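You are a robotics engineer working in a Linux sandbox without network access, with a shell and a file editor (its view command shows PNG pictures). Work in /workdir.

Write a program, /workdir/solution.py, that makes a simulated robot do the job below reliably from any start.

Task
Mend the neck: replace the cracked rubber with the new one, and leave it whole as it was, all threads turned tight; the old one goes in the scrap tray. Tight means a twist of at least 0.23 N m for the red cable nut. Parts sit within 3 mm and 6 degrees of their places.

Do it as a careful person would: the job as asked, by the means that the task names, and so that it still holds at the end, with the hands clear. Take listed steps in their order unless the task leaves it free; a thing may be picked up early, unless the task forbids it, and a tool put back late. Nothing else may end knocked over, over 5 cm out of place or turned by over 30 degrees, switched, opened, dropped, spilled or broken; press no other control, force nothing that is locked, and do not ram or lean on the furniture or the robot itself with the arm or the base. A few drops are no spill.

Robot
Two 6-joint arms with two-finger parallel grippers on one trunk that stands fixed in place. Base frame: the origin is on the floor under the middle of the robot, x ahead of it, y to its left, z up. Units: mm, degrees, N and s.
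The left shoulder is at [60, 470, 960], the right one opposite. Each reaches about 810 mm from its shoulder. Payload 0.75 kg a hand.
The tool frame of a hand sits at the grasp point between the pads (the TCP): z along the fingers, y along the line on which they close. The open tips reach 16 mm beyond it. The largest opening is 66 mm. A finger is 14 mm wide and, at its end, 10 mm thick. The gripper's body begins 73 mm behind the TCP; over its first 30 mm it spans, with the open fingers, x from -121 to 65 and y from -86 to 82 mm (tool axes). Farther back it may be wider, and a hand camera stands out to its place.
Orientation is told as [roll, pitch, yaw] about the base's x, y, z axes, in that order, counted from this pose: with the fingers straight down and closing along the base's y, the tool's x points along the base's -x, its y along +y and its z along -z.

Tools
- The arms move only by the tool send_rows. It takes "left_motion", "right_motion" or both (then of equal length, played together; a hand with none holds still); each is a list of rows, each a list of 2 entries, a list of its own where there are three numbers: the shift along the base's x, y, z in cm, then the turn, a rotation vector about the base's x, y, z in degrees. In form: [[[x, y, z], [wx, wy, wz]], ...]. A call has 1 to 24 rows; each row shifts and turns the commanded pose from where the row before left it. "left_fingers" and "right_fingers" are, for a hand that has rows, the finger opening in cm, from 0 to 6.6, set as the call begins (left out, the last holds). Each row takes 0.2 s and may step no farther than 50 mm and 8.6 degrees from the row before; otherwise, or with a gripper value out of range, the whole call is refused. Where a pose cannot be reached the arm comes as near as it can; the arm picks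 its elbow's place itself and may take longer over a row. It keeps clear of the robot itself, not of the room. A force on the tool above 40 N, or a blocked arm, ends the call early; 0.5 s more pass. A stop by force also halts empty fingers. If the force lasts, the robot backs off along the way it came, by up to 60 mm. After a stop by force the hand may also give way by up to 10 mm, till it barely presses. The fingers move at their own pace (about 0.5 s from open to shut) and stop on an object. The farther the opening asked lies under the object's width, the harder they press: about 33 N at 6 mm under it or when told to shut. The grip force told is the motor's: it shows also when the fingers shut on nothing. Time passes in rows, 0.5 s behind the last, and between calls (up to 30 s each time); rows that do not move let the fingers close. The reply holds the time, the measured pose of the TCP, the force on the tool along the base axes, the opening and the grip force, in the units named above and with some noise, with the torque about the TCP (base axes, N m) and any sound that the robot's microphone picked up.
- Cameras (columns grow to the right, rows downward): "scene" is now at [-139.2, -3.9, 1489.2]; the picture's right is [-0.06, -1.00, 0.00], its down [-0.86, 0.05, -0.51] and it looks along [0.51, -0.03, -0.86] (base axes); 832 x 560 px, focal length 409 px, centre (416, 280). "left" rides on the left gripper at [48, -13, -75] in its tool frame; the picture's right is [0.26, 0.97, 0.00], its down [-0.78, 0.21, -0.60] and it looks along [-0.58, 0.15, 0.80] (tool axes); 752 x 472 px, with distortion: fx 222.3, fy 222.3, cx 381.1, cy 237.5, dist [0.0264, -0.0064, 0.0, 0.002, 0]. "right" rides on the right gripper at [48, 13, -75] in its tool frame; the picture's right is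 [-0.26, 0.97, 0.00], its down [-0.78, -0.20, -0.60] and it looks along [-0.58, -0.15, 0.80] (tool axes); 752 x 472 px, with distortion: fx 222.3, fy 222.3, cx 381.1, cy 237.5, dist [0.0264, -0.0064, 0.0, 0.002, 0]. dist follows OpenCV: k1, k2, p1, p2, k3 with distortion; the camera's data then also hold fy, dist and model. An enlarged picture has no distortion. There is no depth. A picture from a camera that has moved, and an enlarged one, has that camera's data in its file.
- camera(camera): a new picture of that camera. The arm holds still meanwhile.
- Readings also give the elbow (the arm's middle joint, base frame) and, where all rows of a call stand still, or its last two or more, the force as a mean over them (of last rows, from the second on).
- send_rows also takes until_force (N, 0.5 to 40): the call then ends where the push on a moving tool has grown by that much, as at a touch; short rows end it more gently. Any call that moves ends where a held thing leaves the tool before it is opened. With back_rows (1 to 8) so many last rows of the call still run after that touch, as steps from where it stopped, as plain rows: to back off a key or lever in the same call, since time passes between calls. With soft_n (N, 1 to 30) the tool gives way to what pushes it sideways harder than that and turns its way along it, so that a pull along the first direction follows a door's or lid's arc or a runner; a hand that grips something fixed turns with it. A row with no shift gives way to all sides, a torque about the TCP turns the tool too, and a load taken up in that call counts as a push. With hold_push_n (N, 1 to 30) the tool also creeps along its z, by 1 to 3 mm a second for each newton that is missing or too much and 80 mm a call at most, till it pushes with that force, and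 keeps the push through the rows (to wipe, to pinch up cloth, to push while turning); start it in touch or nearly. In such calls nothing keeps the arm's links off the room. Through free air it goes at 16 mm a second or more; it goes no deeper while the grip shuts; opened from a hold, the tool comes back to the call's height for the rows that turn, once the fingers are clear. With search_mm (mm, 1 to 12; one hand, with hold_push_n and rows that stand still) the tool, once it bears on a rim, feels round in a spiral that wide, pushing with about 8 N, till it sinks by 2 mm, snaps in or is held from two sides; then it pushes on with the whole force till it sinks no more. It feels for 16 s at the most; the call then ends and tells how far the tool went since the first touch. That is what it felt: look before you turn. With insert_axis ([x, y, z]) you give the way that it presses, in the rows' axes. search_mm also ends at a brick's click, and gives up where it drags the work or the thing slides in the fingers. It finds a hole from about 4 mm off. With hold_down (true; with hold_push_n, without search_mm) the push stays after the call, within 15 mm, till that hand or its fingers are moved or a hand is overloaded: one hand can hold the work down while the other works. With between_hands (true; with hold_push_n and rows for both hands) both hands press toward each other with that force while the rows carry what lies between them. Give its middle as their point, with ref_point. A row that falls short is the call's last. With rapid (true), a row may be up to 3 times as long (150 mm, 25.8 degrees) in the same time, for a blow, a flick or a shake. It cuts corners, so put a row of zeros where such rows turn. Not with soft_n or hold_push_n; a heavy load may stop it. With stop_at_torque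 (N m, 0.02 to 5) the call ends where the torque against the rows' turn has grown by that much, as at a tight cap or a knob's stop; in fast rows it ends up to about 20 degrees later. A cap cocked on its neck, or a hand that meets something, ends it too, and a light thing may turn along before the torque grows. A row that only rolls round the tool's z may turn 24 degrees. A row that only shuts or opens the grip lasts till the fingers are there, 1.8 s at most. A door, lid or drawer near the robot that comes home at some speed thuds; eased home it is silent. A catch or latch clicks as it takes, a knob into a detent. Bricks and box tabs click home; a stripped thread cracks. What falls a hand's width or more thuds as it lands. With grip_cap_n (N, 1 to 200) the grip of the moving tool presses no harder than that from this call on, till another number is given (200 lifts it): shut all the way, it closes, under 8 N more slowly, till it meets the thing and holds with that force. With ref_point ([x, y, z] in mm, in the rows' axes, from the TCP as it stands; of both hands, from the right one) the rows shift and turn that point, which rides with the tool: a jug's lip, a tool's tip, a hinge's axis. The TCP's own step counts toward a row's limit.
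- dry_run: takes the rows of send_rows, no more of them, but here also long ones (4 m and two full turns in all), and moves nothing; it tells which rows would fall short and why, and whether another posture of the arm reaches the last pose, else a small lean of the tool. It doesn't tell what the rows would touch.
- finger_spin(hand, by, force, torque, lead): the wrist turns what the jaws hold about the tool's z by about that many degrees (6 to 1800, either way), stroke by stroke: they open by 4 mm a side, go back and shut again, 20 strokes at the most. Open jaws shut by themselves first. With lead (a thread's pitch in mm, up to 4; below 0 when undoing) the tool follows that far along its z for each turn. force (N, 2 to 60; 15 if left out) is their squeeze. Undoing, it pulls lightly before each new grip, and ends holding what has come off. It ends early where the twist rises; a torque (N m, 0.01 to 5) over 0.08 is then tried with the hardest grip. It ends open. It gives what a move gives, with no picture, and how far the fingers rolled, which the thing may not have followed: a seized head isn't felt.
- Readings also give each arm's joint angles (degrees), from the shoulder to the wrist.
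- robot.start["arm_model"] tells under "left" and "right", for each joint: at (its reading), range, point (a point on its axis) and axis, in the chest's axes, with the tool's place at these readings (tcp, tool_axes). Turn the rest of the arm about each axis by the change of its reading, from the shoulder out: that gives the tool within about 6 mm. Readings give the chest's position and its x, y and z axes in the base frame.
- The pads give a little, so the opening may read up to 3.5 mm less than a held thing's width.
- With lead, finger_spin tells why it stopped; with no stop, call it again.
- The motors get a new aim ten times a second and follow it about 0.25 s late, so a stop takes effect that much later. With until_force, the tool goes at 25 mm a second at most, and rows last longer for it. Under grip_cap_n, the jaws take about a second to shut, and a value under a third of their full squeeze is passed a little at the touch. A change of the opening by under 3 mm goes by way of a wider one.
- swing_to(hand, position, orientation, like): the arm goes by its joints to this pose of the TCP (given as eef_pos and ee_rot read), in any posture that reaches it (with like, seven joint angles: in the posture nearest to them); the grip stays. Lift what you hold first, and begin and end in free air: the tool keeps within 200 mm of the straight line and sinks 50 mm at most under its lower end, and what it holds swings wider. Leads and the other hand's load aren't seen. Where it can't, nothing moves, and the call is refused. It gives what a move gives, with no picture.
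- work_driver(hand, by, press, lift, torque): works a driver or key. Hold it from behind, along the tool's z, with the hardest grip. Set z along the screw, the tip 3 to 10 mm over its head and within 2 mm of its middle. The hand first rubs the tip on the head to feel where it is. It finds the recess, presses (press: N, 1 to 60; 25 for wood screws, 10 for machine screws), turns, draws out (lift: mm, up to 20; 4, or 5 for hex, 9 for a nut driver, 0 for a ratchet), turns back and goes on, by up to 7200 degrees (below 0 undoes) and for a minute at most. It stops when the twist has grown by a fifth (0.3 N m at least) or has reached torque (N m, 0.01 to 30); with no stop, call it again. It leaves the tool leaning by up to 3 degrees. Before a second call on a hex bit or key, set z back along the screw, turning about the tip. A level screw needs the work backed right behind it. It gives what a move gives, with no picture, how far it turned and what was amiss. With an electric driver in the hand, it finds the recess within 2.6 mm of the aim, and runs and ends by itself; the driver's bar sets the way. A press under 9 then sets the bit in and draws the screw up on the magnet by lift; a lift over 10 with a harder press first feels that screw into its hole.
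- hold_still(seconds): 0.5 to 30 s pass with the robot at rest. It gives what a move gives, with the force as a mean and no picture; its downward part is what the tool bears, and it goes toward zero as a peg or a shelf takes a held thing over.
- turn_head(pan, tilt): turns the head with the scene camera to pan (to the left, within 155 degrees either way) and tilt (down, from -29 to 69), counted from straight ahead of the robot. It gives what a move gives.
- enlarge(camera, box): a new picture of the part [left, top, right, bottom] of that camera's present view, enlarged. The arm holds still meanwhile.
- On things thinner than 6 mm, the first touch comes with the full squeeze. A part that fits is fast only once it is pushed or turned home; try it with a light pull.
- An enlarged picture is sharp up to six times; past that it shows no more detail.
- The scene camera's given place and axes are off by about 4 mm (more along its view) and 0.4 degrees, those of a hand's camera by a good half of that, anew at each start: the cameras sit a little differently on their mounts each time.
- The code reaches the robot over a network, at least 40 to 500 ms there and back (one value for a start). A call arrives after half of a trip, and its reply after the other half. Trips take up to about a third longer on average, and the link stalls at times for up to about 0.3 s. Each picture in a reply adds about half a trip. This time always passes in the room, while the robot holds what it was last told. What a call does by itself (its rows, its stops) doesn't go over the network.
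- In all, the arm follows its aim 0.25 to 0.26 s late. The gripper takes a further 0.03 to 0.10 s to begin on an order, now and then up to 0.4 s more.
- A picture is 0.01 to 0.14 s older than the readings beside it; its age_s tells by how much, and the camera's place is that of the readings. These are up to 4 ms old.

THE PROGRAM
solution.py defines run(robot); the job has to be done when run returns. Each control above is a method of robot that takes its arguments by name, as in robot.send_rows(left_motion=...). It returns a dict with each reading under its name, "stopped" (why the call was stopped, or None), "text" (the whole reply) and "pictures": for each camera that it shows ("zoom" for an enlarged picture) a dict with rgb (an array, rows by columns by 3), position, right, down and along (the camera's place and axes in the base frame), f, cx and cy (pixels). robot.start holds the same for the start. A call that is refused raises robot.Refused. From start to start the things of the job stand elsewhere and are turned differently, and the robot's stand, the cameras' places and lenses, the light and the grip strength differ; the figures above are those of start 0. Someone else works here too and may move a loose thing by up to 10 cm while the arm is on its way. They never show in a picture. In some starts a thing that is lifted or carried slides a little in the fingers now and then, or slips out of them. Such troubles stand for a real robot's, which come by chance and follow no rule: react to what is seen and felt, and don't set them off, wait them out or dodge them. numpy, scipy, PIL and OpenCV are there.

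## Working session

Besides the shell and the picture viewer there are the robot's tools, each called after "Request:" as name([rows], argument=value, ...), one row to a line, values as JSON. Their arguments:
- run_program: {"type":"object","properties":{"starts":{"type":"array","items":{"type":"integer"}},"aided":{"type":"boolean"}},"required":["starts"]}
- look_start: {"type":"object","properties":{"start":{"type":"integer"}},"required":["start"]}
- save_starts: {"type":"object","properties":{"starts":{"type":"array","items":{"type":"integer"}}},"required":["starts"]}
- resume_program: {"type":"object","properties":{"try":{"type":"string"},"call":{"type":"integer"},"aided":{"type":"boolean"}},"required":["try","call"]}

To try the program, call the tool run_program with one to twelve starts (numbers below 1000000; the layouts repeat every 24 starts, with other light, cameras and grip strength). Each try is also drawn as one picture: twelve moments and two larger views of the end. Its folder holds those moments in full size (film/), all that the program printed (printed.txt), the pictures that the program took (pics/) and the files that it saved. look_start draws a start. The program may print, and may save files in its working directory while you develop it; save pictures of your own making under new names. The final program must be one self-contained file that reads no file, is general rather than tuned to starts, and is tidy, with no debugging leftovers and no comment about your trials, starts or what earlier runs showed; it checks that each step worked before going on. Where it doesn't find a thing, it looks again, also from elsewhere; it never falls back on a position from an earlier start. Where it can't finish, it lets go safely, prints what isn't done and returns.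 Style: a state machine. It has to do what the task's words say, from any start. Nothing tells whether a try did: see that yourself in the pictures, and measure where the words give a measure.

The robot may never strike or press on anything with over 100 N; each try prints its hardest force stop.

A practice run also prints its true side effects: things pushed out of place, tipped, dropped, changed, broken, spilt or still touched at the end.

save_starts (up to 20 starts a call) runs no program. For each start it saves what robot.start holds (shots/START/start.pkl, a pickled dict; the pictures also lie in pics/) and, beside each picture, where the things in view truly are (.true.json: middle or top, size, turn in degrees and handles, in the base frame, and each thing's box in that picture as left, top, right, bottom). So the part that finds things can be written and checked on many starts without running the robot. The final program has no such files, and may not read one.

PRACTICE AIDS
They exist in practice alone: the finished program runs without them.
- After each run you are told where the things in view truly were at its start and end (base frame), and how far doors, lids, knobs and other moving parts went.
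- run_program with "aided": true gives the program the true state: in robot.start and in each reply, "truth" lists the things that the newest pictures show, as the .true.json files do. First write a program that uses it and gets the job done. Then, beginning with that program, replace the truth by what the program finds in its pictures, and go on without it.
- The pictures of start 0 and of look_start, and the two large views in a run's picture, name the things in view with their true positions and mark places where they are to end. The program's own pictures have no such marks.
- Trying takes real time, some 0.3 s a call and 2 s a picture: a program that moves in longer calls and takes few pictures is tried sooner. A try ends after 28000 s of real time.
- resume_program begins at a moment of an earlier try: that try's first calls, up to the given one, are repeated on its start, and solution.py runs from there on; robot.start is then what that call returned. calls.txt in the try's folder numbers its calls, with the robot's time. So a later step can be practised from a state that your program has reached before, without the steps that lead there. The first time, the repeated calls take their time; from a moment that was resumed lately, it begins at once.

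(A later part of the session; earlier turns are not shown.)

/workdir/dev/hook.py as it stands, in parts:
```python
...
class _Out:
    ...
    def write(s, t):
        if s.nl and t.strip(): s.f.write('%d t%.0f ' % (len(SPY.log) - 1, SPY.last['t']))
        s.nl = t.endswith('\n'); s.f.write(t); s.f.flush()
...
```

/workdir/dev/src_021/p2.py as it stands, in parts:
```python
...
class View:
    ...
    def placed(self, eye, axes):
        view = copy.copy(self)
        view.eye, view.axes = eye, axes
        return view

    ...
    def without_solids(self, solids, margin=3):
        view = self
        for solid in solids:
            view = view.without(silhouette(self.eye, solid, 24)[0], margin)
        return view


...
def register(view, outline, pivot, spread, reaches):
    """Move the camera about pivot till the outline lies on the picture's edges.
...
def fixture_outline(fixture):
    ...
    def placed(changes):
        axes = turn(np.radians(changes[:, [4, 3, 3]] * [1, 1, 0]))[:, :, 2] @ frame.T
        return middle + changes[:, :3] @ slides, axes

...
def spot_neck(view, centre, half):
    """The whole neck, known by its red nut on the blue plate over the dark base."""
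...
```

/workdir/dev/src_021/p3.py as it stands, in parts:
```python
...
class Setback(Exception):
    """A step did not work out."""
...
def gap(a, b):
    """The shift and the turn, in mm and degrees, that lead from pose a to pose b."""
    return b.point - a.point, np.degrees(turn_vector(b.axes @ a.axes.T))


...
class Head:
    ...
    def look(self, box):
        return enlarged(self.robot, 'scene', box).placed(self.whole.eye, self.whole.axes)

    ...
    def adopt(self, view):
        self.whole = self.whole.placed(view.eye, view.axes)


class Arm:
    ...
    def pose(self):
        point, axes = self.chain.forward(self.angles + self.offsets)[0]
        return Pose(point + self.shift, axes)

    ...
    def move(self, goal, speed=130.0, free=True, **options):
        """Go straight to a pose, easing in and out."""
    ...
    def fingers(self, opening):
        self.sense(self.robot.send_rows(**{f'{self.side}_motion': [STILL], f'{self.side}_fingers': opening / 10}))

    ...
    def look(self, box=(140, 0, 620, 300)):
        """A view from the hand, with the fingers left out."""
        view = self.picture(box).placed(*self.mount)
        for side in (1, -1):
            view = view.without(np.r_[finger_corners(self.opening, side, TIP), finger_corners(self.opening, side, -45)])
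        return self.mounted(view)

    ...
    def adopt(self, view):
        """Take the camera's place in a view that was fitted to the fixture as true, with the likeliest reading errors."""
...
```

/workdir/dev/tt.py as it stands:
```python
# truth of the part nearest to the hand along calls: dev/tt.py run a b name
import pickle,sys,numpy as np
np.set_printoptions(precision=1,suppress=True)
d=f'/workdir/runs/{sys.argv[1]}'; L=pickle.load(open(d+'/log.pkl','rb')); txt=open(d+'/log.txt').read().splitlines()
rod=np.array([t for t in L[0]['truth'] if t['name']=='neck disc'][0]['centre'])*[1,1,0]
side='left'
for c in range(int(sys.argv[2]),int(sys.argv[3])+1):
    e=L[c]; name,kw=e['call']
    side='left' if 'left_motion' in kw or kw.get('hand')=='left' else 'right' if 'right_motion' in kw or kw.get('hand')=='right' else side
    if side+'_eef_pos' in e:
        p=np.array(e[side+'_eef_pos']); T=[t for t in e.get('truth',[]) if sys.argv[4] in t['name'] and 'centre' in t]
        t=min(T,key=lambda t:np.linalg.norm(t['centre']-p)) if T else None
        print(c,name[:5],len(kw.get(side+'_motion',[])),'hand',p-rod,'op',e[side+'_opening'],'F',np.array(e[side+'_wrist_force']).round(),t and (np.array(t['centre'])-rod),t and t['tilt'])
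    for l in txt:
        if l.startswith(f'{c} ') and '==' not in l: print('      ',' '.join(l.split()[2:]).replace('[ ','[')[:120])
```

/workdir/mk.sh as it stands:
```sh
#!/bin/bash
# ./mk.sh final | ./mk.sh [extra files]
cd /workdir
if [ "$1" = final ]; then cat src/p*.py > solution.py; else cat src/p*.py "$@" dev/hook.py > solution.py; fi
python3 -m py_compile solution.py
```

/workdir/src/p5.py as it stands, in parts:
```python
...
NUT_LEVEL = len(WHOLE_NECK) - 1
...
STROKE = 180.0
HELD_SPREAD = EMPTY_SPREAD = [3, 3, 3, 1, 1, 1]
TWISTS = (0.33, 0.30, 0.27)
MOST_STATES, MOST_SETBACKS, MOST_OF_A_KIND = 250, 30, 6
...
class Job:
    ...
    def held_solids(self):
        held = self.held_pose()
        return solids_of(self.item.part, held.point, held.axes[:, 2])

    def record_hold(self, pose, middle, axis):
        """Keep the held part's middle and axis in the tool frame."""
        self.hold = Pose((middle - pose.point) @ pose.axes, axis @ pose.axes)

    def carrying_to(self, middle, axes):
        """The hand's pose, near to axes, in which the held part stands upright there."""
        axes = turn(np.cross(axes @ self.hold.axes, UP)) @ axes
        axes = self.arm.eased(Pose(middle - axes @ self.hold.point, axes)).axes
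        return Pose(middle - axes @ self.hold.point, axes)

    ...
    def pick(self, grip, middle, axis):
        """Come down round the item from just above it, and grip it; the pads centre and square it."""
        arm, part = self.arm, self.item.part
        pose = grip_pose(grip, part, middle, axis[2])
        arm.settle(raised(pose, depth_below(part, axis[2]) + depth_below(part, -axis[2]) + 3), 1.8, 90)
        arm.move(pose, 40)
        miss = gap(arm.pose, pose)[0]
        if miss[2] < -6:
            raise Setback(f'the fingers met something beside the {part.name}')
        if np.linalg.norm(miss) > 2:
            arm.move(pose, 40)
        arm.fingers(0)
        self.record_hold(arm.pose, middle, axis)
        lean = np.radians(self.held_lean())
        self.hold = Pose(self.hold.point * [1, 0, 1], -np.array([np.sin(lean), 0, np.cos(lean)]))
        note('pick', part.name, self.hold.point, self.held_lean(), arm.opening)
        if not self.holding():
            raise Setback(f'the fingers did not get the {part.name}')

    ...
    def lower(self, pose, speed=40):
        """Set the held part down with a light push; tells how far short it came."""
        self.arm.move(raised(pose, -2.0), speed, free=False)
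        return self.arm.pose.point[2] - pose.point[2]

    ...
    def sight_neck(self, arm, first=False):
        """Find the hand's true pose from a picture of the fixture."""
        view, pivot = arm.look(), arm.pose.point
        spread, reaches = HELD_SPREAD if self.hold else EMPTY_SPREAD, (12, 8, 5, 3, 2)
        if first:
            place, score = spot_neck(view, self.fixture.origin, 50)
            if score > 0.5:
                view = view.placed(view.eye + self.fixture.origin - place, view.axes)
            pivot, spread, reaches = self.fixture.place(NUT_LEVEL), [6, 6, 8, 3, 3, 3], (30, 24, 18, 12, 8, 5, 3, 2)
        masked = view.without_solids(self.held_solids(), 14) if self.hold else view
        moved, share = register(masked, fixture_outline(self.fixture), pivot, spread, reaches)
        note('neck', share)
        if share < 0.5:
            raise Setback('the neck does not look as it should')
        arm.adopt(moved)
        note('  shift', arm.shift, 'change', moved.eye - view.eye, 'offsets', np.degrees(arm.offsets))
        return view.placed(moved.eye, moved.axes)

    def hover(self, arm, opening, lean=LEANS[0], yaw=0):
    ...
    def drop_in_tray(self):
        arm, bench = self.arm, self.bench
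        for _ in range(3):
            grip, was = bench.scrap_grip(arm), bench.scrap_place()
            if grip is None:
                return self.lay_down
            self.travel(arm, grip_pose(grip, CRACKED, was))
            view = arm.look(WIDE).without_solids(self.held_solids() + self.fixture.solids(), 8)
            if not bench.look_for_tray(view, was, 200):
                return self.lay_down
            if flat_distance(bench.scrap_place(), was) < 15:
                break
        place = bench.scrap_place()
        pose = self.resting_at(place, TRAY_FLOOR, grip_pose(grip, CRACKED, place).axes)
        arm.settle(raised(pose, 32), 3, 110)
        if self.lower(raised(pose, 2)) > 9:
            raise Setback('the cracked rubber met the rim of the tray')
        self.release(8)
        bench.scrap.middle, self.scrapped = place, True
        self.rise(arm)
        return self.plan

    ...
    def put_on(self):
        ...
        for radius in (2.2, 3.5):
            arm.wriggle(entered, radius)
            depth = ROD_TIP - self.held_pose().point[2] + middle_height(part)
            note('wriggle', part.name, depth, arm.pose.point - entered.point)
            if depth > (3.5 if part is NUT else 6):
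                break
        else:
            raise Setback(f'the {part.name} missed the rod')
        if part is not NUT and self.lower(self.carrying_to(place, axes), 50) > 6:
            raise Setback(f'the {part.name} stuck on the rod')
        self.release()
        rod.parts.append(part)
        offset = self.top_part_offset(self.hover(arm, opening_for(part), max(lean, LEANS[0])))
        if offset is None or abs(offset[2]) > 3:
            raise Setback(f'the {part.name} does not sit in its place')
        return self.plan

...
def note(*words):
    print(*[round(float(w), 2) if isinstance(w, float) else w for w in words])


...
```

```bash
cd /workdir && python3 - <<'E'
import re
s=open('src/p5.py').read()
s=s.replace("HELD_SPREAD = EMPTY_SPREAD = [3, 3, 3, 1, 1, 1]\n","")
old=s[s.index("        view, pivot = arm.look(), arm.pose.point\n"):s.index("        arm.adopt(moved)\n")]
new='''        view, pivot = arm.look(), arm.pose.point
        spreads, reaches = ([0.3, 0.3, 0.1, 0.1, 0.1, 0.1], [3, 3, 3, 1, 1, 1]), (12, 8, 5, 3, 2)
        if first:
            place, score = spot_neck(view, self.fixture.origin, 50)
            if score > 0.5:
                view = view.placed(view.eye + self.fixture.origin - place, view.axes)
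            pivot, spreads, reaches = self.fixture.place(NUT_LEVEL), ([6, 6, 8, 3, 3, 3],), (30, 24, 18) + reaches
        masked = view.without_solids(self.held_solids(), 14) if self.hold else view
        for spread in spreads:
            moved, share = register(masked, fixture_outline(self.fixture), pivot, spread, reaches)
            note('neck', share)
            if share > 0.5:
                break
        else:
            raise Setback('the neck does not look as it should')
'''
s=s.replace(old,new)
old=s[s.index("        arm.move(pose, 40)\n        miss = gap"):s.index("        arm.fingers(0)\n        self.record_hold(arm.pose, middle, axis)")]
new='''        for _ in range(3):
            arm.move(pose, 40)
            miss = gap(arm.pose, pose)[0]
            if miss[2] < -6:
                raise Setback(f'the fingers met something beside the {part.name}')
            if np.linalg.norm(miss) < 2:
                break
'''
s=s.replace(old,new)
s=s.replace("self.lower(self.carrying_to(place, axes), 50) > 6:","self.lower(self.carrying_to(place, axes), 50) > 15:")
open('src/p5.py','w').write(s)
E
grep -n "wriggle" -A3 runs/021_start35/log.txt | head -30; python3 dev/tt.py 021_start35 172 190 rubber; cat dev/replay.py
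```

```text
94:179 t332 wriggle rubber 7.81 [-0.3 -0.9  5.2]
95-180 t336 Setback in put_on: the rubber stuck on the rod
96-180 t336 == recover
97-181 t339 == carry
--
102:186 t350 wriggle rubber 9.35 [-0.6 -0.7  3.7]
103-193 t360 neck 0.87
104-193 t360   shift [-3.2 14.5  1.8] change [-1.7 -0.6  0.2] offsets [-2.4 -0.1 -0.1  6.9 -2.2  0. ]
105-193 t360 top rubber [ 0.   0.  -0.2] 0.94 0.86
--
116:208 t397 wriggle neck disc 15.5 [-0.9 -0.4 -2.5]
117-215 t406 neck 0.83
118-215 t406   shift [ 1.  12.3 -1.7] change [0.7 0.4 0.8] offsets [ 1.2  0.1 -0.  -4.  -1.9  1.3]
119-215 t406 top neck disc [ 0.2  0.3 -0.9] 0.98 0.94
--
130:228 t434 wriggle rubber 0.0 [ 3.8  1.  13. ]
131:229 t439 wriggle rubber -0.2 [ 4.3  2.2 13.2]
132-229 t439 Setback in put_on: the rubber missed the rod
133-229 t439 == recover
134-230 t440 == carry
--
139:234 t449 wriggle rubber 3.57 [-0.3  2.7  9.4]
140:235 t454 wriggle rubber 3.57 [-0.1  2.3  9.4]
141-235 t454 Setback in put_on: the rubber missed the rod
142-235 t454 == recover
143-236 t456 == carry
--
148:240 t466 wriggle rubber 3.48 [-1.1  2.3  9.5]
149:241 t471 wriggle rubber 3.78 [-0.2  2.9  9.2]
150-241 t471 Setback in put_on: the rubber missed the rod
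172 send_ 5 hand [112.7  65.7 922.1] op 46.4 F [ 8. -8.  0.] [110.  69. 916.] 2
173 send_ 9 hand [  3.   -0.5 927.4] op 46.4 F [ 1. -2. -2.] [ -1.   1. 920.] 1
       neck 0.92
       shift [-2.1 14.3 1.6] change [0. 0.1 -0.4] offsets [-2.6 -0.1 -0. 7.3 -2.1 -0.1]
       held rubber [1.3 0.1 0.2] [-0.6 -0.3 57. ] 2.36
175 send_ 4 hand [  5.2  -1.3 916.3] op 46.4 F [ 4. -7.  0.] [  1.   0. 909.] 0
176 send_ 4 hand [  4.5  -0.9 917.2] op 46.4 F [-0. -1. -2.] [  0.   1. 910.] 1
177 send_ 4 hand [  4.   -0.7 916.1] op 46.4 F [ 5. -7. -0.] [  0.   1. 909.] 0
178 send_ 4 hand [  4.3  -0.9 921.1] op 46.4 F [-1.  3. -2.] [  0.   1. 914.] 0
179 send_ 23 hand [  3.8  -2.  909.3] op 46.4 F [-1.  0. -1.] [  0.   0. 903.] 0
       wriggle rubber 7.81 [-0.3 -0.9 5.2]
180 send_ 13 hand [  3.2  -2.9 847. ] op 46.4 F [-5.  8.  2.] [  0.  -1. 840.] 0
       Setback in put_on: the rubber stuck on the rod
181 send_ 12 hand [  3.6  -1.  938.2] op 46.4 F [-0. -1. -3.] [ -1.   1. 931.] 0
182 send_ 4 hand [  4.   -0.4 943.2] op 46.4 F [ 3. -7.  2.] [  0.   1. 936.] 1
       neck 0.9
       shift [-2.2 14.4 1.6] change [0. -0.1 -0.1] offsets [-2.6 -0.1 -0. 7.3 -2.2 -0.1]
       held rubber [-0. 0. -0.] [0.2 0.2 57. ] 2.37
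184 send_ 6 hand [  4.2  -0.7 930.3] op 46.4 F [-4.  4. -2.] [  0.   1. 923.] 1
185 send_ 5 hand [  3.6  -0.6 918.6] op 46.4 F [-2.  4. -2.] [  0.   2. 911.] 0
186 send_ 23 hand [  3.4  -1.7 907.9] op 46.4 F [ 3. -4.  0.] [  0.   0. 901.] 1
       wriggle rubber 9.35 [-0.6 -0.7 3.7]
187 send_ 13 hand [  2.9  -2.  837. ] op 46.4 F [-2.  3. -1.] [  0.   0. 830.] 0
188 send_ 1 hand [  2.7  -1.9 836.5] op 61.9 F [ 1. -1.  0.] [  0.   0. 830.] 0
189 send_ 11 hand [  3.7  -0.7 940.2] op 61.9 F [ 2. -4.  0.] [  0.   0. 830.] 0
190 swing 0 hand [  3.9  -1.  940.3] op 61.9 F [-0.  0. -1.] [  0.   0. 830.] 0
# offline replay of the neck sightings of a run, with other priors; prints held-part errors against the truth
import glob,json,pickle,sys,os
for _f in sorted(glob.glob('/workdir/src/p*.py')): exec(compile(open(_f).read(),_f,'exec'))
np.set_printoptions(precision=1,suppress=True,linewidth=220)
def note(*a): pass
def load(f):
    j=json.load(open(f.replace('.png','.json'))); j['rgb']=cv2.imread(f)[:,:,::-1].copy(); return j
BY={p.name:p for p in WHOLE_NECK+[CRACKED]}
def replay(d):
    L=pickle.load(open(d+'/log.pkl','rb')); txt=open(d+'/log.txt').read().splitlines()
    files=dict(zip([i for i,e in enumerate(L) if e['call'][0]=='enlarge'],sorted(glob.glob(d+'/pics/*_zoom.png'))))
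    class R:
        start=dict(L[0]); start['pictures']={c:load(f'{d}/pics/000_{c}.png') for c in ('left','right')}; c=0
        def enlarge(s,camera,box): return {'pictures':{'zoom':load(files[s.c])}}
    r=R(); job=Job(r); sv=[l for l in txt if 'survey [' in l][0]
    o=np.array([float(x) for x in sv.split('[')[1].split(']')[0].split()]); yaw=float(sv.split(']')[1].split()[0])
    rod=np.array([t for t in L[0]['truth'] if t['name']=='neck disc'][0]['centre'])*[1,1,0]
    job.fixture=Fixture(o,yaw,WHOLE_NECK); notes={}
    for l in txt: notes.setdefault(int(l.split()[0]),[]).append(l.split(None,2)[2])
    arms={a.side:a for a in job.arms}; first=set(); last={}; out=[]; pick=None; truth={}
    for c,e in enumerate(L):
        r.c=c; N=notes.get(c,[])
        for a in job.arms:
            if a.side+'_eef_pos' in e: a.sense(e)
        for t in e.get('truth') or []:
            if 'centre' in t and flat_distance(np.array(t['centre']),rod)<2 and t['centre'][2]<906 and abs(t['centre'][2]-900)>0: pass
        for n in N:
            if n.startswith('pick '):
                pt=np.array([float(x) for x in n.split('[')[1].split(']')[0].split()]); lean=np.radians(float(n.split(']')[1].split()[0]))
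                pick=BY[n[5:n.index('[')].strip()],Pose(pt,-np.array([np.sin(lean),0,np.cos(lean)]))
        if e['call'][0]!='enlarge' or e['call'][1]['camera']=='scene': continue
        arm=job.arm=arms[e['call'][1]['camera']]
        if e['call'][1]['box']==[250,100,510,263]: arm.calibrate(); continue
        if not any(n.startswith('neck ') for n in N): continue
        T=[t for t in e['truth'] if 'centre' in t]
        tops=[t['centre'][2] for t in T if flat_distance(np.array(t['centre']),rod)<2.5 and t['centre'][2]<906]
        count=sum(job.fixture.place(k)[2]<max(tops)+3 for k in range(10)); parts=list(WHOLE_NECK)
        if any(t['name']=='cracked rubber' and flat_distance(np.array(t['centre']),rod)<3 for t in T): parts[4]=CRACKED
        job.fixture.parts=parts[:count]
        held=any(n.startswith('held ') for n in N); job.hold=pick[1] if held else None; job.item=Item(pick[0],0) if held else None
        try: view=job.sight_neck(arm,arm.side not in first)
        except Setback as s: print(c,s); continue
        first.add(arm.side)
        if held:
            job.sight_held(view); m=job.held_pose().point-o
            t=min(T,key=lambda t:np.linalg.norm(t['centre']-rod-m)); err=m-(t['centre']-rod)
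            if pick[0] is NUT: err[2]-=middle_height(NUT)-8.5
            away=unit((o-arm.chain.shoulder)*[1,1,0]); out.append((c,arm.side,pick[0].name,count,np.array([err@away,err@np.cross(UP,away),err[2]])))
    return out
if __name__=='__main__':
    if len(sys.argv)>2: exec(sys.argv[2])
    E=[]
    for d in sorted(glob.glob('/workdir/runs/'+sys.argv[1])):
        for c,side,name,count,err in replay(d):
            E.append(err)
            if np.linalg.norm(err[:2])>1.6 or abs(err[2])>2.5: print(d[-7:],c,side,name,count,err)
    E=np.array(E); np.set_printoptions(precision=2); print(len(E),'mean',E.mean(0),'sd',E.std(0))
```

```bash
cd /workdir && ./mk.sh && python3 dev/replay.py '021_start3*' 2>&1 | tail -12
```

```text
start30 352 left cable nut 9 [ 1.7  0.2 -0.9]
start31 297 right cable nut 9 [ 1.6  0.1 -0.3]
start33 258 left head plate 7 [-0.6 -1.5  0.8]
12 the neck does not look as it should
41 mean [ 0.25  0.03 -0.13] sd [0.66 0.48 0.45]
```

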